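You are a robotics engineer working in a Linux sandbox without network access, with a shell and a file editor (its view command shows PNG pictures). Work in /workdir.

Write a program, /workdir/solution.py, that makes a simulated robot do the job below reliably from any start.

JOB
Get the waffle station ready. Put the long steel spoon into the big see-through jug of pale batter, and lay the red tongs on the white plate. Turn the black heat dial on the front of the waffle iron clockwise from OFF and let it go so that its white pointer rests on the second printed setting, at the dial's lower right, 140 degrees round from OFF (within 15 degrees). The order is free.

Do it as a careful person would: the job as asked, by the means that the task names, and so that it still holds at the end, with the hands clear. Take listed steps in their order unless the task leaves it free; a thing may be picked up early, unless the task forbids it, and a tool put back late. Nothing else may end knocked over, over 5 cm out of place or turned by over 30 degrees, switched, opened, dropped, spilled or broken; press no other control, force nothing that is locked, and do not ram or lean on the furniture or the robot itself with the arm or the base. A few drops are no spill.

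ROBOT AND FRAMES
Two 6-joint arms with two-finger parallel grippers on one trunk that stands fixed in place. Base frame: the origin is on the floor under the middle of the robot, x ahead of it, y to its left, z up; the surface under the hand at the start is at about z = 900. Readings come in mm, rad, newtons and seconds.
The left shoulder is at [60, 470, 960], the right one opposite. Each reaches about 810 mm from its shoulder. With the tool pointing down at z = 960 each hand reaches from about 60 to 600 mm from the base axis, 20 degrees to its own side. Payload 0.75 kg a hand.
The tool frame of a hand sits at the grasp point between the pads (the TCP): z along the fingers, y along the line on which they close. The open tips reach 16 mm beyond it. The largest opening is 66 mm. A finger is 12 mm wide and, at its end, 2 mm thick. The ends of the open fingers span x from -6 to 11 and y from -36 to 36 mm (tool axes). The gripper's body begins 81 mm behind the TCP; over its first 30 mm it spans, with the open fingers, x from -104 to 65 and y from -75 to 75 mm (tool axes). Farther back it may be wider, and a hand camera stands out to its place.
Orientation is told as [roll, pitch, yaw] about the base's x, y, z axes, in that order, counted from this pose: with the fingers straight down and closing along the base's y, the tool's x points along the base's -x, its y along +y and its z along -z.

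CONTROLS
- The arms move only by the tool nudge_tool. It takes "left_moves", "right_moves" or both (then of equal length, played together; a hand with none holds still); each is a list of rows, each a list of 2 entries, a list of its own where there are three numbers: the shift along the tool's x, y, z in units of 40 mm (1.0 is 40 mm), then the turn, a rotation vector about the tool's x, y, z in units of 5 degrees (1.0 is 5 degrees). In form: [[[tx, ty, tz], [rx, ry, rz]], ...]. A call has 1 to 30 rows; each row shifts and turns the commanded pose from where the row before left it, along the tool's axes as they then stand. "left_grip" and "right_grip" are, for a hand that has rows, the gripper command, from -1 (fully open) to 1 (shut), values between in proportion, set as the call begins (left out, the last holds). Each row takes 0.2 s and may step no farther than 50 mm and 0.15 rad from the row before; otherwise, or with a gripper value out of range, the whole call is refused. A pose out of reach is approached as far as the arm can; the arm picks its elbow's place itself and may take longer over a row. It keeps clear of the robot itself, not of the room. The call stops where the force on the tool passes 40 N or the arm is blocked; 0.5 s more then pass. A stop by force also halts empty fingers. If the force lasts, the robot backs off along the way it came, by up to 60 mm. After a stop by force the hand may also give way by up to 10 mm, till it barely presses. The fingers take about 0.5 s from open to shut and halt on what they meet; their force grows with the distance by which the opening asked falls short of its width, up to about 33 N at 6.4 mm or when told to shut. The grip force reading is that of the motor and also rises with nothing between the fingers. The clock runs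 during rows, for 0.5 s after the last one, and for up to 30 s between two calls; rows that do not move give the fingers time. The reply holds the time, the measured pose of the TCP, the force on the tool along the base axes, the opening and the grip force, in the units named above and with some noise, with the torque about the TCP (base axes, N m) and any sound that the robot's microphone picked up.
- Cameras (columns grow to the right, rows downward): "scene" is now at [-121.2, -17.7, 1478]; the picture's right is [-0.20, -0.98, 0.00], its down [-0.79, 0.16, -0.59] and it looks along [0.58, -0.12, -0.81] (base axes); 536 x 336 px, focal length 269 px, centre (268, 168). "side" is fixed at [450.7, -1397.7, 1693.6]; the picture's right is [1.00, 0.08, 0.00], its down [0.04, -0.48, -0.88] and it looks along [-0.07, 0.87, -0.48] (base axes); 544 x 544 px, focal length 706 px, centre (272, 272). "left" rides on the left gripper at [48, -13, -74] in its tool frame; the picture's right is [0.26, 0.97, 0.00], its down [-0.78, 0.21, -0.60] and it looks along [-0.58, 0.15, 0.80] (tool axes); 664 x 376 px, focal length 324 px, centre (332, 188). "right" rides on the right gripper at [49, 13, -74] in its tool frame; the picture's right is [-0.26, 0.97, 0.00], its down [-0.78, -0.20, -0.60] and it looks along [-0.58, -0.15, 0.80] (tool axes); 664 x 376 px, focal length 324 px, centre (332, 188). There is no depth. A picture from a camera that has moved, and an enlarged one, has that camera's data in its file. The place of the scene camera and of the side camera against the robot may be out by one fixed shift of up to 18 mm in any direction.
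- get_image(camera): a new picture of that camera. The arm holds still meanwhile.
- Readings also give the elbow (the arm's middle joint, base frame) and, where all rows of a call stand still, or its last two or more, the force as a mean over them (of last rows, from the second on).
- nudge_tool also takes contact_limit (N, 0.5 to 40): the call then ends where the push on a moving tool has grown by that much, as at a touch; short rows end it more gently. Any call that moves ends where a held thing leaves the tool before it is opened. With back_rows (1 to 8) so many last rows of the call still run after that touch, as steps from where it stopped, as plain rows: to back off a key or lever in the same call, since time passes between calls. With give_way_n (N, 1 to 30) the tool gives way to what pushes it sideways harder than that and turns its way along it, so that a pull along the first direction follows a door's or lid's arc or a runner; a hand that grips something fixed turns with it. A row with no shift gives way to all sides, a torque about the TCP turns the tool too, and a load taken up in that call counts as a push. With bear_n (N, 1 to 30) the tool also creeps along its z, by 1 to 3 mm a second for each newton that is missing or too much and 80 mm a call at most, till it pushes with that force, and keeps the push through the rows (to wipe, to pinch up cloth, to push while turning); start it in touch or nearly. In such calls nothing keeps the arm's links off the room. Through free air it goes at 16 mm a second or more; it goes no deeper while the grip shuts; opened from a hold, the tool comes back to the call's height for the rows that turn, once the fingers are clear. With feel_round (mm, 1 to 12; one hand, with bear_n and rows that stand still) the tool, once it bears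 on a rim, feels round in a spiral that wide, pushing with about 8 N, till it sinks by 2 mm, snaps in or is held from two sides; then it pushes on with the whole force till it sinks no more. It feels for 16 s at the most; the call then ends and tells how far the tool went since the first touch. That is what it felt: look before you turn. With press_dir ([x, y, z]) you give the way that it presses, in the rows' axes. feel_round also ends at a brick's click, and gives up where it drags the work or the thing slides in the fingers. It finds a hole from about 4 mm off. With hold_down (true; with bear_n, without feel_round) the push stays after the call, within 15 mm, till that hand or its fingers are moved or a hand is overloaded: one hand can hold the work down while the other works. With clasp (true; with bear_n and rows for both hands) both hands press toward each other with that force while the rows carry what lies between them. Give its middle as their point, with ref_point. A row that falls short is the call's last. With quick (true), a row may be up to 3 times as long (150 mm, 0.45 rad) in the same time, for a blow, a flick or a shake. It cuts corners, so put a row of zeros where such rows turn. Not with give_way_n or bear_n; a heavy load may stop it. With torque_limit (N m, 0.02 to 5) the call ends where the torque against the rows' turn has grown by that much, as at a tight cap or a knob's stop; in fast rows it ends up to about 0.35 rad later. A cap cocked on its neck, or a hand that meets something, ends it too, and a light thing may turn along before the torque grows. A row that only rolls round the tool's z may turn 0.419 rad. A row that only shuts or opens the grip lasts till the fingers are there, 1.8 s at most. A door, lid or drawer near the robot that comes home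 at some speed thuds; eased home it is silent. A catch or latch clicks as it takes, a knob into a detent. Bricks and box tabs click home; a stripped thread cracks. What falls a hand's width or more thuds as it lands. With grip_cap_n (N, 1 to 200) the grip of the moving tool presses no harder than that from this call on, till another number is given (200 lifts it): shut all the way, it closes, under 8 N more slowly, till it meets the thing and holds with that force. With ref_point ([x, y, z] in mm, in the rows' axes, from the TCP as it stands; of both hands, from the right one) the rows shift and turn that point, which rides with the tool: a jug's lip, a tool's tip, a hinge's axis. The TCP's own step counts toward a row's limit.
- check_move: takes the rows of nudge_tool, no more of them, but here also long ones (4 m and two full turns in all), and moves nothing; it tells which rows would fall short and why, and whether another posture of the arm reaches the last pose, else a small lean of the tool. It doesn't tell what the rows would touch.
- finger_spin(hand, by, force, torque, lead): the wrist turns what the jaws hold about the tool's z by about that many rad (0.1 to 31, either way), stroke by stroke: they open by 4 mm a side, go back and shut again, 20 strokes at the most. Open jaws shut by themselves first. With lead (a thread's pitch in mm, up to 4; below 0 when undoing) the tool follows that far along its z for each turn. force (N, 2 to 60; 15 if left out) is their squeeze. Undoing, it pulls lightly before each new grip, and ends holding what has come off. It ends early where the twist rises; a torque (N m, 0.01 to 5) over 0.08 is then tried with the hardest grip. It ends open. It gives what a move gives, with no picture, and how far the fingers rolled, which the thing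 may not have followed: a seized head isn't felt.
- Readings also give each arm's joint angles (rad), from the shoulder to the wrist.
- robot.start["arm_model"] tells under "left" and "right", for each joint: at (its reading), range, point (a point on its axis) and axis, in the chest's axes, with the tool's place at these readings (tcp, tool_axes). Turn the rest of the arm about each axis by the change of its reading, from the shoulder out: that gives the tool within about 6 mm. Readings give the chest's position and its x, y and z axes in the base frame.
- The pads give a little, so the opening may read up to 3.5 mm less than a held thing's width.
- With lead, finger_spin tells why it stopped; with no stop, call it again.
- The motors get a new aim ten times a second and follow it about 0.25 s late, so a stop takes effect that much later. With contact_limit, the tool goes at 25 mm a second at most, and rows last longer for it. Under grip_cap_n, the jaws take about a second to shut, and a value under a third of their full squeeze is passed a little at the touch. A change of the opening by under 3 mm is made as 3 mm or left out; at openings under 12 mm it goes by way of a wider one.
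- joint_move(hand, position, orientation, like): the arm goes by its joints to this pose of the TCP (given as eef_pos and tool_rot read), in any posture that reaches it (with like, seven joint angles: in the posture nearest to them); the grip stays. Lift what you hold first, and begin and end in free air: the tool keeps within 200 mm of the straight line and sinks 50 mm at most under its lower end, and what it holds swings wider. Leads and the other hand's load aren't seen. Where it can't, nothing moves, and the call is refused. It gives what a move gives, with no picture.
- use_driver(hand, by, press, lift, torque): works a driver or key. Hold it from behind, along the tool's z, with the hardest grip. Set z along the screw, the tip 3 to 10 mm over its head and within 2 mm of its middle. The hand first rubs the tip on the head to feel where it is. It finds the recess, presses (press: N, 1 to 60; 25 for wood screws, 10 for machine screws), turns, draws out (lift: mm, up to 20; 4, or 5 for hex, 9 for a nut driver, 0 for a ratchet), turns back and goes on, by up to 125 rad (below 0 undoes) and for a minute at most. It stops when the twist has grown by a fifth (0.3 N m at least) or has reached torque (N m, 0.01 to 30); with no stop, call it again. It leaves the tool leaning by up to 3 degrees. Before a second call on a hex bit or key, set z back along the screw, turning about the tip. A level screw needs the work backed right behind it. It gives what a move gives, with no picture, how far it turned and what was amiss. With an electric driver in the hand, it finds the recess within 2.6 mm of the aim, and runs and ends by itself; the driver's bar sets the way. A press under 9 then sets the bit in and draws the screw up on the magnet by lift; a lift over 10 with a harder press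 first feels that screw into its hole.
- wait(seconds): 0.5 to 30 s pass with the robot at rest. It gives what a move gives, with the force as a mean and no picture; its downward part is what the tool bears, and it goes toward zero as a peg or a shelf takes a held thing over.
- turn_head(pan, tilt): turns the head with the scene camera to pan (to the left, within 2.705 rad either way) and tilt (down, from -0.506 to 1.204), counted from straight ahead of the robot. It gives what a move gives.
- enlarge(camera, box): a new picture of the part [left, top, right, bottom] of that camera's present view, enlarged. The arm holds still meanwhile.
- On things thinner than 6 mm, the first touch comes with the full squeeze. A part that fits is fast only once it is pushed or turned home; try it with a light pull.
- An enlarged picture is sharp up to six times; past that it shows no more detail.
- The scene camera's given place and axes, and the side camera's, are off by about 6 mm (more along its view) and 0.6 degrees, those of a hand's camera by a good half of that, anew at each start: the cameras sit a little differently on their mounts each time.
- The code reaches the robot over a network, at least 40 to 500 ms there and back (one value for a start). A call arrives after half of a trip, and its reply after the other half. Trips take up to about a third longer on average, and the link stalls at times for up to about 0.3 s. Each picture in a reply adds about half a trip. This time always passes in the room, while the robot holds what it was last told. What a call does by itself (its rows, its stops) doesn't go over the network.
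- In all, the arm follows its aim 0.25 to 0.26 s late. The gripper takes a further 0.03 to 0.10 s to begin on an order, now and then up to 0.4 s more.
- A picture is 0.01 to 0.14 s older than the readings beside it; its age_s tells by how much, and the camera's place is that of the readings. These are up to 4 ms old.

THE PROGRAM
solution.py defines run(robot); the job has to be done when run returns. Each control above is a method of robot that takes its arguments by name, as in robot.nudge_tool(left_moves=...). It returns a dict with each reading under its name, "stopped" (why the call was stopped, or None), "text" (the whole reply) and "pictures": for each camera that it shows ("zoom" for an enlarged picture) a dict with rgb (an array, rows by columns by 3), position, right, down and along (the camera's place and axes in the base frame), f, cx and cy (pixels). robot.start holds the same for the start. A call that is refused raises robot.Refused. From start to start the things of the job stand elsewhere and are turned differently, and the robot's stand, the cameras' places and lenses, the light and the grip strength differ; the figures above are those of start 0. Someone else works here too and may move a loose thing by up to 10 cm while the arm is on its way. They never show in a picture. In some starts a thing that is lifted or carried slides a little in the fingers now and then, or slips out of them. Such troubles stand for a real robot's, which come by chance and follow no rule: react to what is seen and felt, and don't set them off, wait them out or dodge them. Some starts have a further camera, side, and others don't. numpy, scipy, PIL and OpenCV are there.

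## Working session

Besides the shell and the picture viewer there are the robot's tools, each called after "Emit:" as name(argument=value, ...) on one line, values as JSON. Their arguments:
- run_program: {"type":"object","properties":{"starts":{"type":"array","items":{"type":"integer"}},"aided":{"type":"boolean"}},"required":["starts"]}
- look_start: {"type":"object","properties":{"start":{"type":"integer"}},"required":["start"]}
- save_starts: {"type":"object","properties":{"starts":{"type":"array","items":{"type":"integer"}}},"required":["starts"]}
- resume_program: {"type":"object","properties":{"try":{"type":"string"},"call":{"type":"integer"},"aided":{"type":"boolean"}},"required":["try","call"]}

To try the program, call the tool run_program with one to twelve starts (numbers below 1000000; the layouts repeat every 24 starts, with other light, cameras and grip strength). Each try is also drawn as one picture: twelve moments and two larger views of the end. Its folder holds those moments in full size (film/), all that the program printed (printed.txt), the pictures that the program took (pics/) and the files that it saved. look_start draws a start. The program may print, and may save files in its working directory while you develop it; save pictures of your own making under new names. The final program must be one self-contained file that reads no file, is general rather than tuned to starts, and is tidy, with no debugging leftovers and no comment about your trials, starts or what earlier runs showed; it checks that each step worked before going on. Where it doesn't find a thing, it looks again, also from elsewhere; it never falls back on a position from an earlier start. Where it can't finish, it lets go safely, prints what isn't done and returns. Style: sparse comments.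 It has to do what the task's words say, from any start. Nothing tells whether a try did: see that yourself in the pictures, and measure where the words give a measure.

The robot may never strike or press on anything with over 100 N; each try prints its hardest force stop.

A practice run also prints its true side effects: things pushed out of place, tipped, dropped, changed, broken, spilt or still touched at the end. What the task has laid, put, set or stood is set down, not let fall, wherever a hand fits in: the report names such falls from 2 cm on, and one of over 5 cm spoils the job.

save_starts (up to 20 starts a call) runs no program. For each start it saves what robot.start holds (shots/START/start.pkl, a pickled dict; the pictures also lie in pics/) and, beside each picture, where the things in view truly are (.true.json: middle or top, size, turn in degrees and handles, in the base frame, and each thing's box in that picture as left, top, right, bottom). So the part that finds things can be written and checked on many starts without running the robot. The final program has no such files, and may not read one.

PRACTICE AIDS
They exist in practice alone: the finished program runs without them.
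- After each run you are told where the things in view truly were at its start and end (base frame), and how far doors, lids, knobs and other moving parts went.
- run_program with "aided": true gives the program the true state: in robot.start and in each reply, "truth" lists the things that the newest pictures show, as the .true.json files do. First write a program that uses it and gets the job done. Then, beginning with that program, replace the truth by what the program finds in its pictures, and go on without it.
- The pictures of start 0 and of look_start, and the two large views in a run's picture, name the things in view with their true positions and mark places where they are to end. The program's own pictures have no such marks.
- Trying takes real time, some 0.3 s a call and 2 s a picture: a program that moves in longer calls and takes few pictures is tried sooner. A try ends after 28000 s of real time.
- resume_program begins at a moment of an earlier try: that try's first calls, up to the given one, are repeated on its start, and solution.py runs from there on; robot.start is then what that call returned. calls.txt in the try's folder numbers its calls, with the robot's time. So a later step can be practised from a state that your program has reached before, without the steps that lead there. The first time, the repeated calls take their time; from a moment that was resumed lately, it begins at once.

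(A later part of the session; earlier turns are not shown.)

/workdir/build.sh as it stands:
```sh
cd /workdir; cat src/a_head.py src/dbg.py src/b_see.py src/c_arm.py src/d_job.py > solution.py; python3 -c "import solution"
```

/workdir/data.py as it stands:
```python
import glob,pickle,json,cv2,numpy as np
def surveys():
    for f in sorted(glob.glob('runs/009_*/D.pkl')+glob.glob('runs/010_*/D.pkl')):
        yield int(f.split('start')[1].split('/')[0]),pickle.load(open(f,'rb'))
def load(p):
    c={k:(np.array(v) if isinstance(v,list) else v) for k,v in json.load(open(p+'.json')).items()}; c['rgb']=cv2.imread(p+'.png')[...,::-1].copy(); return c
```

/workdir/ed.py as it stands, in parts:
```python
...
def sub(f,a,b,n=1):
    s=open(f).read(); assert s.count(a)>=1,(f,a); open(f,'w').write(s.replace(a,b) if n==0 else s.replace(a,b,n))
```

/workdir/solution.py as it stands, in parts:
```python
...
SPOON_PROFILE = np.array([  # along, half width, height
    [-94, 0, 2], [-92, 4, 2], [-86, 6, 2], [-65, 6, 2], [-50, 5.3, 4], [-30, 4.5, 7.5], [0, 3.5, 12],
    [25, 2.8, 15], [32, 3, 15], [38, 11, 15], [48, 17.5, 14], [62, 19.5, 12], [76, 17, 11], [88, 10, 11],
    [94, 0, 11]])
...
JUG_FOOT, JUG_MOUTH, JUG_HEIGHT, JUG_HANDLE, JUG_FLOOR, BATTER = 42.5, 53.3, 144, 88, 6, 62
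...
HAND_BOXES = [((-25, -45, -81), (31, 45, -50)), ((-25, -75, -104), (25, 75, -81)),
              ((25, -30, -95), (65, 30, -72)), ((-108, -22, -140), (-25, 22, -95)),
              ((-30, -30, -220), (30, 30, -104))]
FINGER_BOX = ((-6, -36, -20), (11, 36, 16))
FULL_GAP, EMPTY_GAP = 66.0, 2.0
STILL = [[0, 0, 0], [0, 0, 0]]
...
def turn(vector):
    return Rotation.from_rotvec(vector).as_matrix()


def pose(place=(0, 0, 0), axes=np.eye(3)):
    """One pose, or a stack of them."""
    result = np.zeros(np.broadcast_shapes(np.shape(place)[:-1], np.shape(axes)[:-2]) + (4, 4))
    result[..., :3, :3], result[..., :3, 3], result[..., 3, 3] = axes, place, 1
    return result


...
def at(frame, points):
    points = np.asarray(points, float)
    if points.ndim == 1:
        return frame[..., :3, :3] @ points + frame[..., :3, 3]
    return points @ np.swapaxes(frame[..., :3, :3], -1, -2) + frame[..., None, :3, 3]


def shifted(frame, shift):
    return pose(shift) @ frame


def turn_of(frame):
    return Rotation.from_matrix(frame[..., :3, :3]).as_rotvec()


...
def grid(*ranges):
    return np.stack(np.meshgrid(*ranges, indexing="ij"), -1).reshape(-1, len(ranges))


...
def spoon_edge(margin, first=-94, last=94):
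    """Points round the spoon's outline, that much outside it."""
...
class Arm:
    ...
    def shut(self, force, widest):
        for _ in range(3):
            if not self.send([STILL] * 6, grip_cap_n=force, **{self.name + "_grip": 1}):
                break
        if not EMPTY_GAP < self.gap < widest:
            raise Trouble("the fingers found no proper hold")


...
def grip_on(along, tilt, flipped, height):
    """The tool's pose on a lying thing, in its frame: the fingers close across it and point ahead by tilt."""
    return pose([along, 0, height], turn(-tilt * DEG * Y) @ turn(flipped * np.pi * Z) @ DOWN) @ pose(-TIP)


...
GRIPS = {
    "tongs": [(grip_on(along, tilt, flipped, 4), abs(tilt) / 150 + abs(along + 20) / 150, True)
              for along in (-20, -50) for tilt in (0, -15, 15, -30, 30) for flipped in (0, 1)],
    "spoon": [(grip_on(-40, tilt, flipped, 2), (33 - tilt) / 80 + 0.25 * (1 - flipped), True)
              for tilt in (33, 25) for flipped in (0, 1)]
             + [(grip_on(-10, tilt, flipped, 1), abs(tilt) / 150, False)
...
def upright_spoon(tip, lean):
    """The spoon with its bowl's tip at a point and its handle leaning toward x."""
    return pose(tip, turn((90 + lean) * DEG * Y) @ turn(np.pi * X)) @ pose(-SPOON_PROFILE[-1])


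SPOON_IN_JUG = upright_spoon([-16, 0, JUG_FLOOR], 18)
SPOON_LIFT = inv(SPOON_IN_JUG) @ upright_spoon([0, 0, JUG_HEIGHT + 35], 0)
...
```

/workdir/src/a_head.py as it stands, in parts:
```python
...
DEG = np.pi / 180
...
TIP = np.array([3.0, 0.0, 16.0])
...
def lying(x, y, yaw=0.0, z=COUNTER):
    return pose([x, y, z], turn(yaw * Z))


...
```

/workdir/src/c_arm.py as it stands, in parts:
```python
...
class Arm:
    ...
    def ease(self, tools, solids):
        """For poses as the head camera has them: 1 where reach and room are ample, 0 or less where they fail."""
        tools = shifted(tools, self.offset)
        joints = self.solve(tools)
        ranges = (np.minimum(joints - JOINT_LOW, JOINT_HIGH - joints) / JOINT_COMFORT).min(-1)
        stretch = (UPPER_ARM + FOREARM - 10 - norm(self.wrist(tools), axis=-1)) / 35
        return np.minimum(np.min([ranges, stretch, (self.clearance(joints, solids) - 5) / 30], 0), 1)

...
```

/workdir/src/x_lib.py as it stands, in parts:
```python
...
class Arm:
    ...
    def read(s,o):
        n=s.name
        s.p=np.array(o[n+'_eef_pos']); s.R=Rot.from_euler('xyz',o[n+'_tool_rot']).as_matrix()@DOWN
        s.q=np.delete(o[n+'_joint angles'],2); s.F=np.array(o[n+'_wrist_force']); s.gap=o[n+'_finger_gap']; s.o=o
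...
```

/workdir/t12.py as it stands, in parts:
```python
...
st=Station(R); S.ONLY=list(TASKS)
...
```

```bash
cd /workdir && cat src/d_job.py
```

```text
# ---------------------------------------------------------------- the job

TILES = [(x, y) for y in (0, 340, -340) for x in (340, 570)]
FREE_PLACES = np.array([lying(*p) for p in grid([300, 350, 400], range(-400, 501, 50), np.arange(0, 360, 45) * DEG)])
TONGS_RAISED = 14
PIVOT = TIP - 3.5 * Z
TRIES = 6
TASKS = {"tongs": "tongs on the plate", "dial": "dial on its second setting", "spoon": "spoon in the jug"}

# The close fit, the height for the last look, the opening to come down with and the widest hold that counts.
Handling = namedtuple("Handling", "fit hover opening widest")
HANDLING = {"tongs": Handling(fit_tongs, 48, FULL_GAP, 24), "spoon": Handling(fit_spoon, 36, 32, 15)}


def grip_on(along, tilt, flipped, height):
    """The tool's pose on a lying thing, in its frame: the fingers close across it and point ahead by tilt."""
    return pose([along, 0, height], turn(-tilt * DEG * Y) @ turn(flipped * np.pi * Z) @ DOWN) @ pose(-TIP)


# Ways to hold each thing: the pose, what speaks against it, and whether the thing can go to its goal so.
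GRIPS = {
    "tongs": [(grip_on(along, tilt, flipped, 4), abs(tilt) / 150 + abs(along + 20) / 150, True)
              for along in (-20, -50) for tilt in (0, -15, 15, -30, 30) for flipped in (0, 1)],
    "spoon": [(grip_on(-40, tilt, flipped, 2), (33 - tilt) / 80 + 0.25 * (1 - flipped), True)
              for tilt in (33, 25) for flipped in (0, 1)]
             + [(grip_on(-10, tilt, flipped, 1), abs(tilt) / 150, False)
                for tilt in (0, -25, 25) for flipped in (0, 1)]}


def lookout(tool):
    """The pose from which the hand's camera overlooks a place of work."""
    return shifted(tool @ pose([70, 0, -50]), 60 * Z)


def upright_spoon(tip, lean):
    """The spoon with its bowl's tip at a point and its handle leaning toward x."""
    return pose(tip, turn((90 + lean) * DEG * Y) @ turn(np.pi * X)) @ pose(-SPOON_PROFILE[-1])


SPOON_IN_JUG = upright_spoon([-16, 0, JUG_FLOOR], 18)
SPOON_LIFT = inv(SPOON_IN_JUG) @ upright_spoon([0, 0, JUG_HEIGHT + 35], 0)


def dial_grip(dial, yaw, pitch, angle):
    """The tool's pose with the fingertips on the dial's fin when that stands at the angle."""
    ahead = turn(yaw * DEG * Z) @ turn(pitch * DEG * Y) @ X
    across = unit(np.cross(about(X, angle) @ Z, ahead))
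    axes = np.stack(np.broadcast_arrays(np.cross(across, ahead), across, ahead), -1)
    return dial @ pose(-FIN_HOLD * X, axes) @ pose(-PIVOT)


class Scene:
    """What the head camera knows of the things."""

    def __init__(self, robot):
        self.robot = robot
        self.cameras = {name: View(picture) for name, picture in robot.start["pictures"].items()}
        self.where, self.seen, self.tiles = {}, set(), {}
        self.pan, self.pointer, self.spoon_in_jug = None, None, False

    def turn_head(self, pan):
        if pan != self.pan:
            self.robot.turn_head(pan=pan, tilt=0.8)
            self.cameras["scene"] = View(self.robot.get_image(camera="scene")["pictures"]["scene"])
            self.pan, self.tiles = pan, {}

    def zoom(self, point, radius, camera="scene"):
        view = self.cameras[camera]
        middle, half = view.pixels(point), radius * view.f / ((point - view.origin) @ view.axes[2])
        size = np.array(view.hidden.shape[::-1])
        if half < 0 or np.any(middle < 0) or np.any(middle > size):
            return None
        box = np.clip([middle - [half, 0.63 * half], middle + [half, 0.63 * half]], 0, size)
        return View(self.robot.enlarge(camera=camera, box=box.astype(int).ravel().tolist())["pictures"]["zoom"])

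    def on_plate(self, place, radius=PLATE_RADIUS):
        return "plate" in self.where and norm(place[:2] - self.where["plate"][:2, 3]) < radius

    def spot(self, name, place, camera="scene", span=50, share=1.0):
        """Look closely for a thing at a place; at least that share of it should be in view."""
        kind = KINDS[name]
        place = np.r_[place[:2], kind.height + TONGS_RAISED * (name in HANDLING and self.on_plate(place))]
        view = self.zoom(place + kind.middle, kind.radius, camera)
        frame, quality = kind.find(view, place, span) if view else (None, 0)
        DBG(' spot' if share == 1 else ' stays', name, place, quality, frame)
        if quality < share * kind.least:
            return False
        self.seen.add(name)
        if name == "dial":
            self.pointer = read_dial(view, frame)
            self.where[name] = pose(view.level(frame, place[2], 0 * Z)[:3, 3])
        else:
            self.where[name] = view.level(frame, place[2], kind.middle)
        if name == "jug":
            DBG(' shaft', shaft_in_jug(view, self.where[name]))
            self.spoon_in_jug = shaft_in_jug(view, self.where[name]) > 0.45
        return True

    def search(self, name, camera="scene"):
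        """Look over the counter part by part, then closely at the likeliest places."""
        kind, likely = KINDS[name], []
        for x, y in TILES:
            if (camera, x, y) not in self.tiles:
                self.tiles[camera, x, y] = self.zoom(np.array([x, y, COUNTER + 30]), 290, camera)
            view = self.tiles[camera, x, y]
            frame, quality = kind.find(view, np.array([x, y, kind.height]), 190) if view else (None, 0)
            if quality > 0.5 * kind.least:
                likely.append((quality, view.level(frame, kind.height, kind.middle)[:3, 3]))
            if quality > kind.least + 0.15:
                break
        likely.sort(key=lambda entry: -entry[0])
        return any(self.spot(name, place, camera) for _, place in likely[:2])

    def locate(self, name):
        self.turn_head(0.0)
        if name in self.where and self.spot(name, self.where[name][:3, 3]):
            return
        for pan in (0.0, 0.45, -0.45):
            self.turn_head(pan)
            if self.search(name):
                return
        if "side" in self.cameras:
            self.search(name, "side")

    def survey(self):
        self.seen, self.tiles, self.pointer, self.spoon_in_jug = set(), {}, None, False
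        for name in KINDS:
            if name != "spoon" or not self.spoon_in_jug:
                self.locate(name)
        self.turn_head(0.0)

    def need(self, *names):
        for name in names:
            if name not in self.seen:
                raise Trouble(f"the {name} cannot be seen")

    def stays(self, name):
        """Whether a thing still stands where it did. The hand may hide a part of it."""
        before = self.where[name]
        if not self.spot(name, before[:3, 3], span=120, share=0.6):
            raise Trouble(f"the {name} can no longer be seen")
        return apart(before, self.where[name]) < 10

    def solids(self, *left_out):
        found = [] if "counter" in left_out else [(np.eye(4), (0, -2000, 0), (2000, 2000, COUNTER), 0)]
        for name, frame in self.where.items():
            if name not in left_out:
                found += [(frame, *solid) for solid in SOLIDS[name]]
        return found

    def room_for(self, name, frames, *left_out):
        points = at(frames, OUTLINES[name])
        free = distance(points, self.solids(name, "counter", *left_out))
        return np.minimum(np.minimum(free, points[..., 0] - COUNTER_EDGE + 20).min(-1) / 40, 1)


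class Station(Scene):
    def __init__(self, robot):
        super().__init__(robot)
        self.arms = [Arm(robot, "left"), Arm(robot, "right")]
        self.tongs_laid = False
        self.way, self.failures = None, Counter()

    # ---- planning

    def ease(self, arm, name, grip, frames):
        tools, solids = frames @ grip, self.solids(name)
        return np.minimum(arm.ease(tools, solids), arm.ease(lookout(tools), solids))

    def goals(self, name):
        if name == "tongs":
            return self.where["plate"] @ pose(TONGS_RAISED * Z, about(Z, np.arange(0, 360, 15) * DEG))
        return self.where["jug"] @ pose(axes=about(Z, np.arange(-90, 91, 10) * DEG)) @ SPOON_IN_JUG

    def rate_goals(self, arm, name, grip, start):
        goals = self.goals(name)
        if name == "tongs":
            value = np.minimum(self.ease(arm, name, grip, goals), self.room_for(name, goals, "plate"))
        else:
            solids = self.solids(name, "jug")
            value = np.minimum(arm.ease(goals @ grip, solids), arm.ease(goals @ SPOON_LIFT @ grip, solids))
        joints = arm.solve(goals @ grip)
        return value - 0.02 * np.abs(joints - arm.solve(start)).sum(-1) - 0.08 * np.abs(joints[:, 3])

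    def best_goal(self, arm):
        values = self.rate_goals(arm, arm.load, arm.grip, arm.tool)
        if values.max() < -0.5:
            raise Trouble(f"the goal of the {arm.load} is out of reach with this hold")
        return self.goals(arm.load)[np.argmax(values)]

    def plan(self, name):
        """Arm, grip, the pose to bring the thing to, and whether that is a goal or a handier place on the way."""
        here = self.where[name]
        ways = [(arm, grip, cost + 0.12 * self.failures[arm, id(grip)], final)
                for arm in self.arms for grip, cost, final in GRIPS[name]]
        picks = np.array([[self.ease(arm, name, grip, here) - cost] for arm, grip, cost, _ in ways])
        puts = np.array([self.rate_goals(arm, name, grip, here @ grip) - (cost if final else 9)
                         for arm, grip, cost, final in ways])

        def best(ends, frames):
            both = np.minimum(picks, ends)
            way, index = np.unravel_index(np.argmax(both + 0.2 * (picks + ends)), both.shape)
            DBG(' plan', name, ways[way][0].name, way % len(GRIPS[name]), both[way, index], picks[way, 0], frames[index])
            return both[way, index], (*ways[way][:2], frames[index])

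        value, direct = best(puts, self.goals(name))
        if value < 0.4:
            stops = np.array([self.ease(arm, name, grip, FREE_PLACES) - cost for arm, grip, cost, _ in ways])
            onward = np.minimum(np.minimum(stops, puts.max(1, keepdims=True)).max(0), self.room_for(name, FREE_PLACES))
            other, detour = best(np.minimum(stops, onward - apart(FREE_PLACES, here) / 3000), FREE_PLACES)
            if other > max(value + 0.15, -0.2):
                return (*detour, False)
        if value < -0.2:
            raise Trouble(f"no hand gets at the {name}")
        return (*direct, True)

    def plan_stroke(self, arms):
        """The best way to turn the dial toward its goal in one stroke."""
        solids, strokes = self.solids(), []
        for arm, pitch, yaw, flip, share in itertools.product(
                arms, (24, 29, 34, 40), range(-30, 31, 5), (0, np.pi), (1, 0.5)):
            angles = np.linspace(self.pointer, self.pointer + share * (DIAL_GOAL - self.pointer), 8) + flip
            tools = dial_grip(self.where["dial"], yaw, pitch, angles)
            if np.abs(np.diff(arm.solve(shifted(tools, arm.offset)), axis=0)).max() < 1:
                value = arm.ease(tools, solids).min() - pitch / 60 - abs(yaw) / 70 - 0.6 * (1 - share)
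                strokes.append((value - 0.2 * self.failures[arm, "dial"], arm, yaw, pitch, angles))
        DBG(' stroke', *[(s[0], s[1].name, s[2], s[3], s[4][[0, -1]] / DEG) for s in [max(strokes, key=lambda stroke: stroke[0])]][0])
        return max(strokes, key=lambda stroke: stroke[0])[1:]

    # ---- handling

    def go(self, arm, tool):
        arm.travel(shifted(tool, arm.offset), self.solids(arm.load))

    def sight(self, arm, name, span, *heading):
        """Find a thing with the hand's camera, which tells how far that arm's readings are off there."""
        kind, known, view = KINDS[name], self.where[name], arm.view()
        frame, quality = kind.find(view, known[:3, 3] + arm.offset, span, *heading)
        DBG(' sight', name, quality, frame, None if frame is None else (frame - known)[:3, 3])
        if quality < kind.least_near:
            raise Trouble(f"the hand's camera does not find the {name}")
        arm.offset = ((frame if name == "dial" else view.level(frame, known[2, 3], kind.middle)) - known)[:3, 3]
        return frame

    def pick_up(self, arm, name, grip):
        how, known, self.way = HANDLING[name], self.where[name], (arm, id(grip))
        self.go(arm, lookout(known @ grip))
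        frame = self.sight(arm, name, 60, turn_of(known)[2])
        arm.reach(pose(known[:3, 3] + arm.offset + how.hover * Z, frame[:3, :3]) @ grip, (8, 8, 10))
        view = arm.view()
        frame, quality, share = how.fit(view, frame, 0)
        DBG(' near', frame, quality, share)
        if quality < 0.55 or share < 0.08:
            raise Trouble(f"the {name} cannot be seen under the hand")
        tool = view.level(frame, known[2, 3], at(grip, TIP) + KINDS[name].middle) @ grip
        if how.opening < FULL_GAP:
            arm.open_to(how.opening)
        try:
            arm.reach(shifted(tool, (how.hover - 18) * Z), (4, 4, 9))
            if arm.touch(tool, -Z, 24) > 20:
                raise Trouble("something is in the fingers' way")
            arm.shut(200, how.widest)
            arm.load, arm.grip = name, grip
        finally:
            if not arm.load:
                arm.open_to(how.opening)
            arm.back_off(75 * Z)
        LOOK(self, arm)

    def set_down(self, arm, goal):
        """Lower the load from just above a place till it rests, and let it go."""
        name = arm.load
        if abs(arm.touch(shifted(goal @ arm.grip, arm.offset), -Z, 30)) > 30:
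            raise Trouble(f"the {name} did not come to rest")
        self.where[name] = goal
        for gap in np.linspace(arm.gap, HANDLING[name].opening, 4)[1:]:
            arm.open_to(gap)
        arm.back_off(75 * Z)

    def hover(self, arm, goal):
        arm.reach(shifted(goal @ arm.grip, arm.offset + 22 * Z), (6, 6, 10), 15)

    def lay_aside(self, arm, place=None):
        if place is None:
            values = np.minimum(self.ease(arm, arm.load, arm.grip, FREE_PLACES), self.room_for(arm.load, FREE_PLACES))
            place = FREE_PLACES[np.argmax(values - apart(FREE_PLACES, arm.tool) / 2000)]
        self.go(arm, shifted(place @ arm.grip, 80 * Z))
        self.hover(arm, place)
        self.set_down(arm, place)

    def move_tongs(self):
        self.need("tongs", "plate")
        arm, grip, goal, final = self.plan("tongs")
        self.tongs_laid = False
        self.pick_up(arm, "tongs", grip)
        if not final:
            return self.lay_aside(arm, goal)
        for _ in range(4):
            goal = self.best_goal(arm)
            self.go(arm, lookout(goal @ grip))
            if not self.stays("plate"):
                continue
            with suppress(Trouble):
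                self.sight(arm, "plate", 90)
            self.hover(arm, goal)
            LOOK(self, arm)
            if self.stays("plate"):
                self.set_down(arm, goal)
                self.tongs_laid = True
                return
        raise Trouble("the plate keeps moving")

    def offset_at_jug(self, arm, tool):
        """The arm's offset over the jug, taken with the empty hand, or None."""
        joints = arm.solve(tool if tool[2, 0] > 0 else tool @ pose(axes=turn(np.pi * Z)))
        self.go(arm, shifted(arm.forward(np.clip(joints, JOINT_LOW + 0.1, JOINT_HIGH - 0.1)), -40 * Z))
        offset = None
        with suppress(Trouble):
            self.sight(arm, "jug", 60)
            offset = arm.offset
        if not self.stays("jug"):
            raise Trouble("the jug has been moved")
        return offset

    def move_spoon(self):
        self.need("spoon", "jug")
        arm, grip, goal, final = self.plan("spoon")
        offset = self.offset_at_jug(arm, goal @ SPOON_LIFT @ grip) if final else None
        self.pick_up(arm, "spoon", grip)
        if not final:
            return self.lay_aside(arm, goal)
        if offset is not None:
            arm.offset = offset
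        for _ in range(4):
            goal = self.best_goal(arm)
            over = goal @ SPOON_LIFT @ grip
            self.go(arm, over)
            arm.reach(shifted(over, arm.offset), 4)
            LOOK(self, arm)
            if not self.stays("jug"):
                continue
            try:
                self.hover(arm, goal)
                if abs(arm.touch(shifted(goal @ grip, arm.offset), -Z, 16)) < 26 and self.stays("jug"):
                    arm.open_to(24)
                    self.where["spoon"] = goal
                    return arm.back_off(50 * (Z - arm.tool[:3, 2]))
            finally:
                if arm.load:
                    arm.reach(shifted(over, arm.offset), 20, 12)
        raise Trouble("the spoon does not go into the jug")

    def turn_dial(self):
        self.need("dial")
        if self.pointer is None:
            raise Trouble("the dial's pointer cannot be read")
        arm, yaw, pitch, angles = self.plan_stroke(self.arms)
        self.way = arm, "dial"
        self.go(arm, dial_grip(self.where["dial"], yaw, pitch, angles[0]) @ pose(-80 * Z, turn(14 * DEG * Y)))
        dial = self.sight(arm, "dial", 50)
        arm, yaw, pitch, angles = self.plan_stroke([arm])
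        self.go(arm, pose(self.where["dial"][:3, 3], dial_grip(dial, yaw, pitch, angles[0])[:3, :3]) @ pose([13, 0, -68]))
        tools = dial_grip(self.sight(arm, "dial", 20), yaw, pitch, angles)
        arm.open_to(24)
        try:
            for gap in (28, 20):
                arm.move(arm.line(tools[0] @ pose(-gap * Z)), 12)
            arm.reach(tools[0] @ pose(-12 * Z), (5, 4, 4))
            arm.move(arm.line(tools[0]), 8)
            DBG('   on fin', arm.tool[:3, 3] - tools[0][:3, 3])
            arm.shut(10, 17)
            arm.roll(turn_of(inv(tools[0]) @ tools[-1])[2] + turn_of(inv(arm.tool) @ tools[0])[2], PIVOT)
            DBG('   turn err', arm.tool[:3, 3] - tools[-1][:3, 3], turn_of(inv(tools[-1]) @ arm.tool) / DEG)
        finally:
            arm.open_to(28)
            arm.back_off(-60 * arm.tool[:3, 2])

    def clear(self):
        """Lay down what is still held and bring the open hands out of the way."""
        self.way = None
        for arm in self.arms:
            if arm.load:
                self.lay_aside(arm)
            if apart(arm.tool, arm.rest) > 40:
                arm.travel(arm.rest, self.solids())
            if arm.gap < FULL_GAP - 3:
                arm.open_to(FULL_GAP)
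            arm.offset = np.zeros(3)

    def let_go(self):
        """The last resort: lower a load where it is."""
        for arm in self.arms:
            if arm.load:
                arm.touch(shifted(arm.tool, (COUNTER - arm.tool[2, 3]) * Z), -Z, 0)
                arm.open_to(FULL_GAP)
                arm.back_off(75 * Z)

    def undone(self):
        done = {"tongs": self.tongs_laid and "tongs" in self.seen and self.on_plate(self.where["tongs"][:3, 3], 45),
                "dial": self.pointer is not None and abs(self.pointer - DIAL_GOAL) < 9 * DEG,
                "spoon": self.spoon_in_jug}
        order = ["tongs", "dial", "spoon"]
        if {"dial", "plate", "tongs"} <= self.seen:
            front = shifted(self.where["dial"], -150 * X)
            if apart(self.where["plate"], front) < apart(self.where["tongs"], front):
                order = ["dial", "tongs", "spoon"]
        return [name for name in order if not done[name] and name in ONLY]


def run(robot):
    try:
        run_(robot)
    except Exception:
        import traceback; print(traceback.format_exc()); END()
def run_(robot):
    station = Station(WRAP(robot))
    steps = {"tongs": station.move_tongs, "dial": station.turn_dial, "spoon": station.move_spoon}
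    tries = Counter()
    for _ in range(len(steps) * TRIES + 4):
        try:
            station.clear()
            station.survey()
            todo = [name for name in station.undone() if tries[name] < TRIES]
            if not todo:
                break
            name = min(todo, key=lambda step: tries[step] // 3)
            tries[name] += 1
            steps[name]()
        except (Trouble, robot.Refused) as trouble:
            print("Trouble:", trouble)
            station.failures[station.way] += 1
    with suppress(Trouble, robot.Refused):
        station.let_go()
    for name in station.undone():
        print("Not done:", TASKS[name])
    END()
```

```bash
cd /workdir && cat ed.py log.sh sum.sh t12.py t18.py; cat dv.py; ls; ls runs 2>/dev/null | tail -30
```

```text
A,B,C,D,G=('/workdir/src/'+n for n in ('a_head.py','b_see.py','c_arm.py','d_job.py','dbg.py'))
def sub(f,a,b,n=1):
    s=open(f).read(); assert s.count(a)>=1,(f,a); open(f,'w').write(s.replace(a,b) if n==0 else s.replace(a,b,n))
cd /workdir; d=${1:-$(ls -d runs/* | tail -1)}; echo $d; grep -v '^[. ]*$' $d/printed.txt | grep -v -e ' spot' -e '^camera' | sed -e 's/  */ /g' -e 's/\[ /[/g' -e 's/ \]/]/g' | cut -c1-${2:-150}
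cd /workdir; p=${2:-$(ls runs | tail -1 | cut -c1-3)}
for d in runs/${p}_*; do echo -n "== ${d#runs/}: "; grep -v '^[. ]*$' $d/printed.txt | grep -E "${1:-Trouble|Not done|touch|turn err|on fin|sight|stopped|heard|Error|near}" | sed -e 's/  */ /g' -e 's/\[ /[/g' -e 's/ \]/]/g' -e 's/sight \([a-z]* [0-9.]*\) .*/\1/' -e 's/near \[[^]]*\]\[[^]]*\] \([0-9.]*\).*/n \1/' -e 's/\(plan.*\) \[.*/\1/' -e 's/touch \[[^ ]* [^ ]* \([^]]*\)\]/T\1/' -e 's/\(spot\|stays\) \([a-z]*\) \[[^]]*\] \([-0-9.]*\).*/\2 \3/' | cut -c1-170 | tr '\n' ';'; echo; done
import time,sys,pickle
import solution as S
from solution import *
from data import surveys
class R: start=pickle.load(open('shots/0/start.pkl','rb'))
st=Station(R); S.ONLY=list(TASKS)
for i,D in surveys():
    T=D['truth']; L=lambda n: lying(*T[n]['centre'][:2],T[n]['yaw']*DEG)
    st.where={'dial':pose(T['waffle heat dial']['pivot']),'plate':pose(L('side plate')[:3,3]),'jug':pose(at(L('batter jug'),[-16,0,0])),'tongs':L('tongs')@pose([0,-16,0]),'spoon':L('spoon')}
    st.seen=set(st.where); st.pointer=0
    log=[]; S.DBG=lambda *a: log.append(f'{a[2][0]} g{a[3]} {a[4]:.2f}' if 'plan' in a[0] else f'[{a[1]:.2f} {a[2][0]} y{a[3]} p{a[4]} {a[5][1]-a[5][0]:.0f}]')
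    first=st.undone()[0]; st.plan_stroke(st.arms)
    a=st.plan('tongs'); st.where['tongs']=a[2]
    st.plan_stroke(st.arms)
    b=st.plan('spoon')
    print(i%24,st.where['dial'][:2,3].round(),first[0],*log)
from dv import *
import re,os
S.QUIET=True
if not os.path.exists('near.pkl'):
    out=[]
    for d in sorted(glob.glob('runs/01[6-9]*')):
        L=[]; now=0
        for l in open(d+'/printed.txt'):
            m=re.search(r'gap [0-9.]+ [0-9.]+ +(-?[0-9.]+)',l)
            if m: now=float(m.group(1))
            if 'sight dial' in l and '[' in l: L.append((now,[np.array(x.split(),float) for x in re.findall(r'\[([^\]]*)\]',l)]))
        for p in sorted(glob.glob(d+'/pics/*t.png'))[2:]:
            c=load(p[:-4])
            if not L or norm(c['position']-L[0][1][0])>260 or c['position'][2]>1125: continue
            v,t=handview(p[:-4])
            if t[0,2]<0.6: continue
            F,q=find_dial(v,L[0][1][0],20)
            if F is None or norm(F[:3,3]-L[0][1][0])>2: continue
            now,_=L.pop(0)
            if apart(F,t)<90: out.append((p,v,t,F,far,now))
            far=F
    pickle.dump(out,open('near.pkl','wb'))
out=pickle.load(open('near.pkl','rb')); ims=[]; prof=[]; ring=[]
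for p,v,t,F,far,now in out:
    q=[]; S.DBG=lambda *a: q.extend(a[1:])
    K=fit_knob(v,far,now*DEG)
    print(p[5:17],p[-9:-4],round(now),'flip' if t[2,0]>0 else '',np.round(np.array(q)*100),None if K is None else (K-F)[:3,3])
    if K is not None:
        g=v.channel([.3,.4,.3]); prof.append(v.sample(g,at(K,dial_face(np.arange(-4,20)*np.exp(1j*now*DEG),FIN_FRONT))[None])[0])
print(np.nanmean(prof,0))
import solution as S, pickle, glob, sys
from solution import *
from data import load
from mont import mont
_s=pickle.load(open('shots/0/start.pkl','rb'))
def campose(c): return pose(c['position'],np.array([c['right'],c['down'],c['along']]).T)
def handview(path,gap=66):
    h='left' if 'left' in path.split('/')[-1] else 'right'
    c0=load(path.rsplit('/',1)[0]+'/000_'+h); t0=pose(_s[h+'_eef_pos'],Rotation.from_euler('xyz',_s[h+'_tool_rot']).as_matrix()@DOWN)
    c=load(path); tool=campose(c)@inv(campose(c0))@t0
    v=View(c,4*DEG); v.origin+=tool[:3,:3]@camera_offset(View(c0),t0)[0]; hide_fingers(v,tool,gap); return v,tool
def draw(v,*sets,gain=1.5,k=1):
    im=cv2.resize(np.uint8(np.clip(v.rgb*gain,0,255)),None,fx=k,fy=k,interpolation=cv2.INTER_CUBIC); im[cv2.resize(np.uint8(v.hidden),None,fx=k,fy=k)>0,2]=90
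    for P,c in zip(sets,[(0,255,0),(0,255,255),(255,0,255),(255,255,0)]*3):
        for p in (v.pixels(np.reshape(P,(-1,3)))+.5)*k-.5: cv2.circle(im,tuple(np.int32(np.clip(p,-99,9999)*16)),12,c,-1,cv2.LINE_AA,4)
    return im
def jugpts(F):
    a=np.linspace(0,6.28,30); return np.vstack([circle(F[None,:3,3],JUG_FOOT+(JUG_MOUTH-JUG_FOOT)*h/JUG_HEIGHT-i,h,a)[0] for h,i in ((JUG_HEIGHT,0),(BATTER,1.5))])
def dialpts(F): return at(F,np.vstack([np.array([0,-ri,up])+np.array([[0,1,1],[0,1,-1],[0,-1,-1],[0,-1,1]])*[0,w/2,h/2] for t,ri,up,w,h in PANEL_WORDS]))
def tongspts(F): return at(F,tongs_arms(np.r_[np.linspace(*TONGS_SLEEVE,10),np.linspace(*TONGS_BLADE,4)]))
build.sh
data.py
dv.py
ed.py
fing.npy
log.sh
mont.py
mount.npy
near.pkl
panel_avg.npy
pics
runs
shots
solution.py
src
src_old
start0
sum.sh
t1.py
t10.py
t11.py
t12.py
t13.py
t14.py
t15.py
t16.py
t17.py
t18.py
t2.py
t3.py
t4.py
t5.py
t6.py
t7.py
t8.py
t9.py
v
010_start45
010_start46
010_start47
011_start5
012_start13
013_start13
014_start13
015_start1
016_start13
017_start0
017_start1
017_start14
017_start17
017_start2
017_start5
018_start1
018_start14
018_start17
018_start19
018_start5
018_start7
019_start1
019_start14
019_start17
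019_start19
019_start5
019_start7
020_start1
021_start1
022_start17
```

```bash
cd /workdir && rm -rf src_old && cp -r src src_old && python3 - <<'E'
from ed import *
sub(A,"FULL_GAP, EMPTY_GAP = 66.0, 2.0","FULL_GAP, EMPTY_GAP = 66.0, 0.5")
sub(D,'''# The close fit, the height for the last look, the opening to come down with and the widest hold that counts.
Handling = namedtuple("Handling", "fit hover opening widest")
HANDLING = {"tongs": Handling(fit_tongs, 48, FULL_GAP, 24), "spoon": Handling(fit_spoon, 36, 32, 15)}''',
'''# The close fit, the height for the last look, the opening to come down with, the squeeze and the widest hold.
Handling = namedtuple("Handling", "fit hover opening squeeze widest")
HANDLING = {"tongs": Handling(fit_tongs, 48, FULL_GAP, 200, 24), "spoon": Handling(fit_spoon, 36, 32, 22, 15)}''')
sub(D,"arm.shut(200, how.widest)","arm.shut(how.squeeze, how.widest)")
sub(D,'''[(grip_on(-40, tilt, flipped, 2), (33 - tilt) / 80 + 0.25 * (1 - flipped), True)
              for tilt in (33, 25) for flipped in (0, 1)]''','''[(grip_on(along, tilt, flipped, 2), (33 - tilt) / 30 + 0.25 * (1 - flipped), True)
              for along, tilt in ((-22, 33), (-25, 27)) for flipped in (0, 1)]''')
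sub(D,"upright_spoon([-16, 0, JUG_FLOOR], 18)","upright_spoon([-26, 0, JUG_FLOOR], 25)")
E
bash build.sh; cat > t19.py <<'E'
from solution import *
# clearance of hand to jug (frustum + handle ring) along the way in
def jugd(P):
    r=np.hypot(P[:,0],P[:,1]); z=P[:,2]
    rim=np.hypot(r-JUG_MOUTH,z-JUG_HEIGHT); sp=np.hypot(np.maximum(np.maximum(r-61,JUG_MOUTH-r),0),z-JUG_HEIGHT)
    h=np.hypot(np.maximum(np.maximum(r-88,53-r),0),np.maximum(z-137,0))
    return rim.min(),sp.min(),h.min()
def dense(lo,hi): return grid(*(np.linspace(a,b,12) for a,b in zip(lo,hi)))
H=np.vstack([dense(*b) for b in HAND_BOXES])
for gap in (6,24):
  F=np.vstack([np.linspace([x0,s*(gap/2+2),16],[x1,s*(gap/2+w),-50],20) for s in (1,-1) for x0,x1,w in ((8,22,25),(-2,-24,5))])
  for grip,c,final in GRIPS['spoon']:
    if not final: continue
    a=SPOON_IN_JUG@SPOON_LIFT@grip; b=shifted(SPOON_IN_JUG@grip,22*Z); st=inv(a)@b
    T=[a@pose(s*st[:3,3],turn(s*turn_of(st))) for s in np.linspace(0,1,11)]+[SPOON_IN_JUG@grip]
    print(gap,round(c,2),'hand',np.min([jugd(at(t,H)) for t in T],0),'fing',np.min([jugd(at(t,F)) for t in T],0)[0],'spoon',[round(jugd(at(t@inv(grip),spoon_edge(0)))[0]) for t in T])
print(np.array([at(t@inv(grip),SPOON_PROFILE[-1]) for t in T]).T)
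E
python3 t19.py; python3 t12.py
```

```text
6 0.25 hand [ 4.5  4.5 11.5] fing 20.207630445873164 spoon [60, 50, 42, 36, 33, 34, 37, 44, 38, 28, 16, 5]
6 0.0 hand [ 4.5  4.5 11.5] fing 19.79712402038944 spoon [60, 50, 41, 36, 33, 34, 37, 44, 38, 28, 16, 5]
6 0.45 hand [1.2 0.8 7.8] fing 18.796643231326282 spoon [60, 50, 42, 36, 33, 34, 37, 44, 38, 28, 16, 5]
6 0.2 hand [1.2 0.8 4.2] fing 18.11684402873536 spoon [60, 50, 41, 36, 33, 34, 37, 44, 38, 28, 16, 5]
24 0.25 hand [ 4.5  4.5 11.5] fing 17.08176804094406 spoon [60, 50, 42, 36, 33, 34, 37, 44, 38, 28, 16, 5]
24 0.0 hand [ 4.5  4.5 11.5] fing 14.579132228029454 spoon [60, 50, 41, 36, 33, 34, 37, 44, 38, 28, 16, 5]
24 0.45 hand [1.2 0.8 7.8] fing 16.315194784889812 spoon [60, 50, 42, 36, 33, 34, 37, 44, 38, 28, 16, 5]
24 0.2 hand [1.2 0.8 4.2] fing 11.556847277576367 spoon [60, 50, 41, 36, 33, 34, 37, 44, 38, 28, 16, 5]
[[ -4.6  -6.7  -8.7 -10.8 -12.8 -14.7 -16.7 -18.5 -20.3 -22.  -23.7 -23.7]
 [ -0.   -0.   -0.   -0.   -0.   -0.   -0.   -0.   -0.   -0.   -0.   -0. ]
 [194.4 178.4 162.6 147.  131.7 116.5 101.6  86.9  72.4  58.   43.9  21.9]]
camera left [ 0.4  0.8 -2.3] 0.97
camera right [1.7 3.7 4. ] 0.87
0 [539. -19.] t [-0.18 l y0 p34 140] r g2 0.84 [0.40 l y-5 p29 140] l g1 0.89
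1 [539.  31.] t [0.16 l y-25 p29 140] r g1 0.97 [0.44 l y0 p29 140] l g1 0.94
2 [589.  81.] t [-0.18 l y0 p34 140] r g7 -0.47 l g4 0.80 [0.12 l y-20 p29 140] l g1 0.68
3 [539.  31.] t [-0.17 l y-20 p34 70] r g3 0.74 [0.44 l y0 p29 140] l g1 0.61
4 [539. -19.] t [0.15 l y-5 p29 70] r g1 0.96 [0.40 l y-5 p29 140] l g1 0.88
5 [539.  31.] t [0.30 l y-15 p29 140] r g1 0.97 [0.44 l y0 p29 140] l g1 0.63
6 [539. -19.] t [-0.00 l y-30 p29 140] r g0 0.96 [0.40 l y-5 p29 140] l g1 -0.17 l g5 0.76
7 [539.  31.] d [0.12 l y-10 p34 140] l g8 0.74 [-0.23 l y-25 p34 70] l g1 0.93
8 [589. -19.] t [0.05 l y-30 p29 140] r g1 0.97 [0.23 l y-20 p29 140] l g1 0.90
9 [539.  81.] t [-0.18 l y0 p34 140] r g8 -0.04 l g3 0.88 [-0.18 l y0 p34 140] l g1 0.93
10 [539.  31.] t [-0.08 l y-30 p29 140] r g3 0.82 [0.44 l y0 p29 140] l g1 0.91
11 [539.  81.] t [0.22 l y0 p29 70] r g8 0.52 [0.44 l y0 p29 140] l g1 0.37 l g5 0.90
12 [539. -19.] t [-0.14 l y-5 p34 140] r g0 0.93 [0.40 l y-5 p29 140] l g1 -0.17 l g4 0.94
13 [539.  31.] t [-0.06 l y-25 p34 140] r g0 0.94 [0.44 l y0 p29 140] l g1 0.94
14 [539. -19.] t [0.25 r y0 p34 140] r g1 0.95 [0.40 l y-5 p29 140] l g3 -0.37 l g6 0.83
15 [539.  31.] t [-0.11 l y0 p34 140] r g4 0.81 [0.44 l y0 p29 140] l g3 0.22 l g6 0.83
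16 [539. -19.] t [-0.15 l y-30 p34 140] r g3 0.82 [0.40 l y-5 p29 140] l g3 0.26 l g5 0.25
17 [539. -69.] t [-0.10 r y10 p34 140] r g3 0.81 [0.19 r y-10 p34 140] l g1 0.90
18 [539.  31.] t [-0.14 l y-15 p34 70] r g1 0.95 [0.44 l y0 p29 140] l g1 0.91
19 [539. -69.] t [-0.22 r y0 p40 140] r g1 0.32 l g18 0.59 [0.18 r y0 p34 140] l g3 0.32 l g4 0.94
20 [539.  31.] t [0.44 l y0 p29 140] r g0 0.94 [0.44 l y0 p29 140] l g1 0.92
21 [589. -19.] t [0.23 l y-20 p29 140] r g0 0.97 [0.23 l y-20 p29 140] l g1 0.92
22 [539.  31.] t [0.44 l y0 p29 140] r g1 0.96 [0.44 l y0 p29 140] l g1 0.73
23 [539. -19.] t [0.03 l y-5 p34 140] r g7 0.73 [0.40 l y-5 p29 140] l g1 0.37 l g4 0.94
```

```bash
cd /workdir && cat >> t19.py <<'E'
import matplotlib
E
sed -i '$d' t19.py; cat >> t19.py <<'E'
for lean,x in ((25,-26),(22,-22),(20,-18),(25,-22)):
 for along,tilt in ((-22,33),(-27,33),(-22,38)):
  grip=grip_on(along,tilt,1,2); t=upright_spoon([x,0,6],lean)@grip
  print(lean,x,along,tilt,[np.round(jugd(at(t,dense(*b)))[1]) for b in HAND_BOXES], np.round(jugd(at(t,dense((-25,-30,-81),(31,30,-50))))), at(t,TIP), round(jugd(at(t@inv(grip),spoon_edge(0)))[0]))
E
python3 t19.py | tail -12
```

```text
25 -26 -22 33 [np.float64(4.0), np.float64(34.0), np.float64(8.0), np.float64(79.0), np.float64(51.0)] [13. 13. 17.] [ 31.2   0.  107.3] 5
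25 -26 -27 33 [np.float64(9.0), np.float64(38.0), np.float64(11.0), np.float64(83.0), np.float64(55.0)] [17. 17. 21.] [ 33.3   0.  111.9] 5
25 -26 -22 38 [np.float64(10.0), np.float64(40.0), np.float64(14.0), np.float64(81.0), np.float64(58.0)] [18. 18. 22.] [ 31.2   0.  107.3] 5
22 -22 -22 33 [np.float64(4.0), np.float64(33.0), np.float64(8.0), np.float64(79.0), np.float64(49.0)] [11. 11. 15.] [ 29.8   0.  110.2] 9
22 -22 -27 33 [np.float64(9.0), np.float64(38.0), np.float64(11.0), np.float64(83.0), np.float64(54.0)] [14. 14. 19.] [ 31.7   0.  114.8] 9
22 -22 -22 38 [np.float64(9.0), np.float64(39.0), np.float64(13.0), np.float64(82.0), np.float64(57.0)] [16. 16. 20.] [ 29.8   0.  110.2] 9
20 -18 -22 33 [np.float64(4.0), np.float64(32.0), np.float64(8.0), np.float64(78.0), np.float64(48.0)] [10. 10. 14.] [ 30.1   0.  111.9] 11
20 -18 -27 33 [np.float64(8.0), np.float64(37.0), np.float64(10.0), np.float64(83.0), np.float64(52.0)] [14. 14. 19.] [ 31.8   0.  116.6] 11
20 -18 -22 38 [np.float64(9.0), np.float64(39.0), np.float64(13.0), np.float64(83.0), np.float64(55.0)] [15. 15. 20.] [ 30.1   0.  111.9] 11
25 -22 -22 33 [np.float64(5.0), np.float64(34.0), np.float64(6.0), np.float64(79.0), np.float64(51.0)] [16. 16. 19.] [ 35.2   0.  107.3] 1
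25 -22 -27 33 [np.float64(10.0), np.float64(38.0), np.float64(10.0), np.float64(83.0), np.float64(55.0)] [19. 19. 23.] [ 37.3   0.  111.9] 1
25 -22 -22 38 [np.float64(10.0), np.float64(40.0), np.float64(14.0), np.float64(80.0), np.float64(58.0)] [20. 20. 24.] [ 35.2   0.  107.3] 1
```

```bash
cd /workdir && python3 - <<'E'
from ed import *
sub(D,'''[(grip_on(along, tilt, flipped, 2), (33 - tilt) / 30 + 0.25 * (1 - flipped), True)
              for along, tilt in ((-22, 33), (-25, 27)) for flipped in (0, 1)]''','''[(grip_on(-24, 33, flipped, 2), 0.25 * (1 - flipped), True) for flipped in (0, 1)]''')
sub(D,"upright_spoon([-26, 0, JUG_FLOOR], 25)","upright_spoon([-23, 0, JUG_FLOOR], 23)")
E
bash build.sh; python3 t12.py | cut -d']' -f1,4
```

```text
camera left [ 0.4  0.8 -2.3
camera right [1.7 3.7 4. 
0 [539. -19.] l g1 0.89
1 [539.  31.] l g1 0.94
2 [589.  81.] l g1 0.82
3 [539.  31.] l g1 0.60
4 [539. -19.] l g1 0.88
5 [539.  31.] l g1 0.58
6 [539. -19.] l g1 -0.17 l g3 0.85
7 [539.  31.] l g1 0.93
8 [589. -19.] l g1 0.94
9 [539.  81.] l g1 0.93
10 [539.  31.] l g1 0.91
11 [539.  81.] l g1 0.36 l g3 0.90
12 [539. -19.] l g1 -0.17 l g2 0.94
13 [539.  31.] l g1 0.94
14 [539. -19.] l g1 -0.56 l g4 0.83
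15 [539.  31.] l g1 -0.62 l g4 0.83
16 [539. -19.] l g1 0.05 l g3 0.05
17 [539. -69.] l g1 0.91
18 [539.  31.] l g1 0.92
19 [539. -69.] l g1 -0.01 l g2 0.93
20 [539.  31.] l g1 0.92
21 [589. -19.] l g1 0.92
22 [539.  31.] l g1 0.71
23 [539. -19.] l g1 0.30 l g2 0.94
```

```bash
cd /workdir && cat > t20.py <<'E'
exec(open('t12.py').read().split('for i,D')[0])
for i,D in surveys():
    if i%24 not in (16,5,3,22): continue
    T=D['truth']; L=lambda n: lying(*T[n]['centre'][:2],T[n]['yaw']*DEG)
    st.where={'dial':pose(T['waffle heat dial']['pivot']),'plate':pose(L('side plate')[:3,3]),'jug':pose(at(L('batter jug'),[-16,0,0])),'spoon':L('spoon')}
    print(i,{k:v[:2,3] for k,v in st.where.items()},T['spoon']['yaw'],T['batter jug']['yaw'])
    for al in (-10,-24,-40):
        print(al,np.round([[100*st.ease(st.arms[0],'spoon',grip_on(al,t,f,1),st.where['spoon']) for t in (-25,0,15,25,33)] for f in (0,1)]).tolist())
E
python3 t20.py; ls shots | head -50 | tr '\n' ' '; ls shots/16 shots/16/pics
```

```text
camera left [ 0.4  0.8 -2.3] 0.97
camera right [1.7 3.7 4. ] 0.87
27 {'dial': array([539.,  31.]), 'plate': array([ 337., -298.]), 'jug': array([550.8, 287. ]), 'spoon': array([346., 366.])} 101.0 93.0
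-10 [[100.0, 100.0, 100.0, 79.0, 68.0], [100.0, 100.0, 94.0, 74.0, 65.0]]
-24 [[100.0, 100.0, 84.0, 67.0, 61.0], [100.0, 100.0, 77.0, 64.0, 60.0]]
-40 [[100.0, 100.0, 69.0, 61.0, 60.0], [100.0, 94.0, 65.0, 60.0, 60.0]]
29 {'dial': array([539.,  31.]), 'plate': array([ 445., -447.]), 'jug': array([532.3, 307.7]), 'spoon': array([333., 164.])} -179.0 -163.0
-10 [[100.0, 100.0, 78.0, 21.0, -24.0], [100.0, 100.0, 100.0, 93.0, 87.0]]
-24 [[100.0, 100.0, 49.0, -7.0, -106.0], [100.0, 100.0, 97.0, 86.0, 58.0]]
-40 [[100.0, 100.0, 15.0, -65.0, -106.0], [100.0, 100.0, 87.0, 49.0, 16.0]]
40 {'dial': array([539., -19.]), 'plate': array([ 345., -408.]), 'jug': array([606. , 151.3]), 'spoon': array([312., 287.])} 141.0 -179.0
-10 [[-81.0, -100.0, -103.0, -104.0, -105.0], [100.0, 100.0, 100.0, 100.0, 78.0]]
-24 [[-83.0, -101.0, -104.0, -104.0, -105.0], [100.0, 100.0, 100.0, 100.0, 65.0]]
-40 [[-85.0, -102.0, -104.0, -105.0, -106.0], [100.0, 100.0, 100.0, 96.0, 48.0]]
46 {'dial': array([539.,  31.]), 'plate': array([ 403., -424.]), 'jug': array([582.3, 213.3]), 'spoon': array([361., 380.])} 5.0 113.0
-10 [[100.0, 100.0, 100.0, 100.0, 85.0], [44.0, 86.0, 100.0, 100.0, 82.0]]
-24 [[100.0, 100.0, 100.0, 100.0, 77.0], [48.0, 94.0, 100.0, 100.0, 71.0]]
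-40 [[100.0, 100.0, 100.0, 95.0, 65.0], [52.0, 100.0, 100.0, 89.0, 59.0]]
0 1 10 11 12 13 14 15 16 17 18 19 2 20 21 22 23 24 25 26 27 28 29 3 30 31 32 33 34 35 36 37 38 39 4 5 6 7 8 9 shots/16:
pics
start.pkl

shots/16/pics:
000_left.json
000_left.png
000_left.true.json
000_right.json
000_right.png
000_right.true.json
000_scene.json
000_scene.png
000_scene.true.json
000_side.json
000_side.png
000_side.true.json
```

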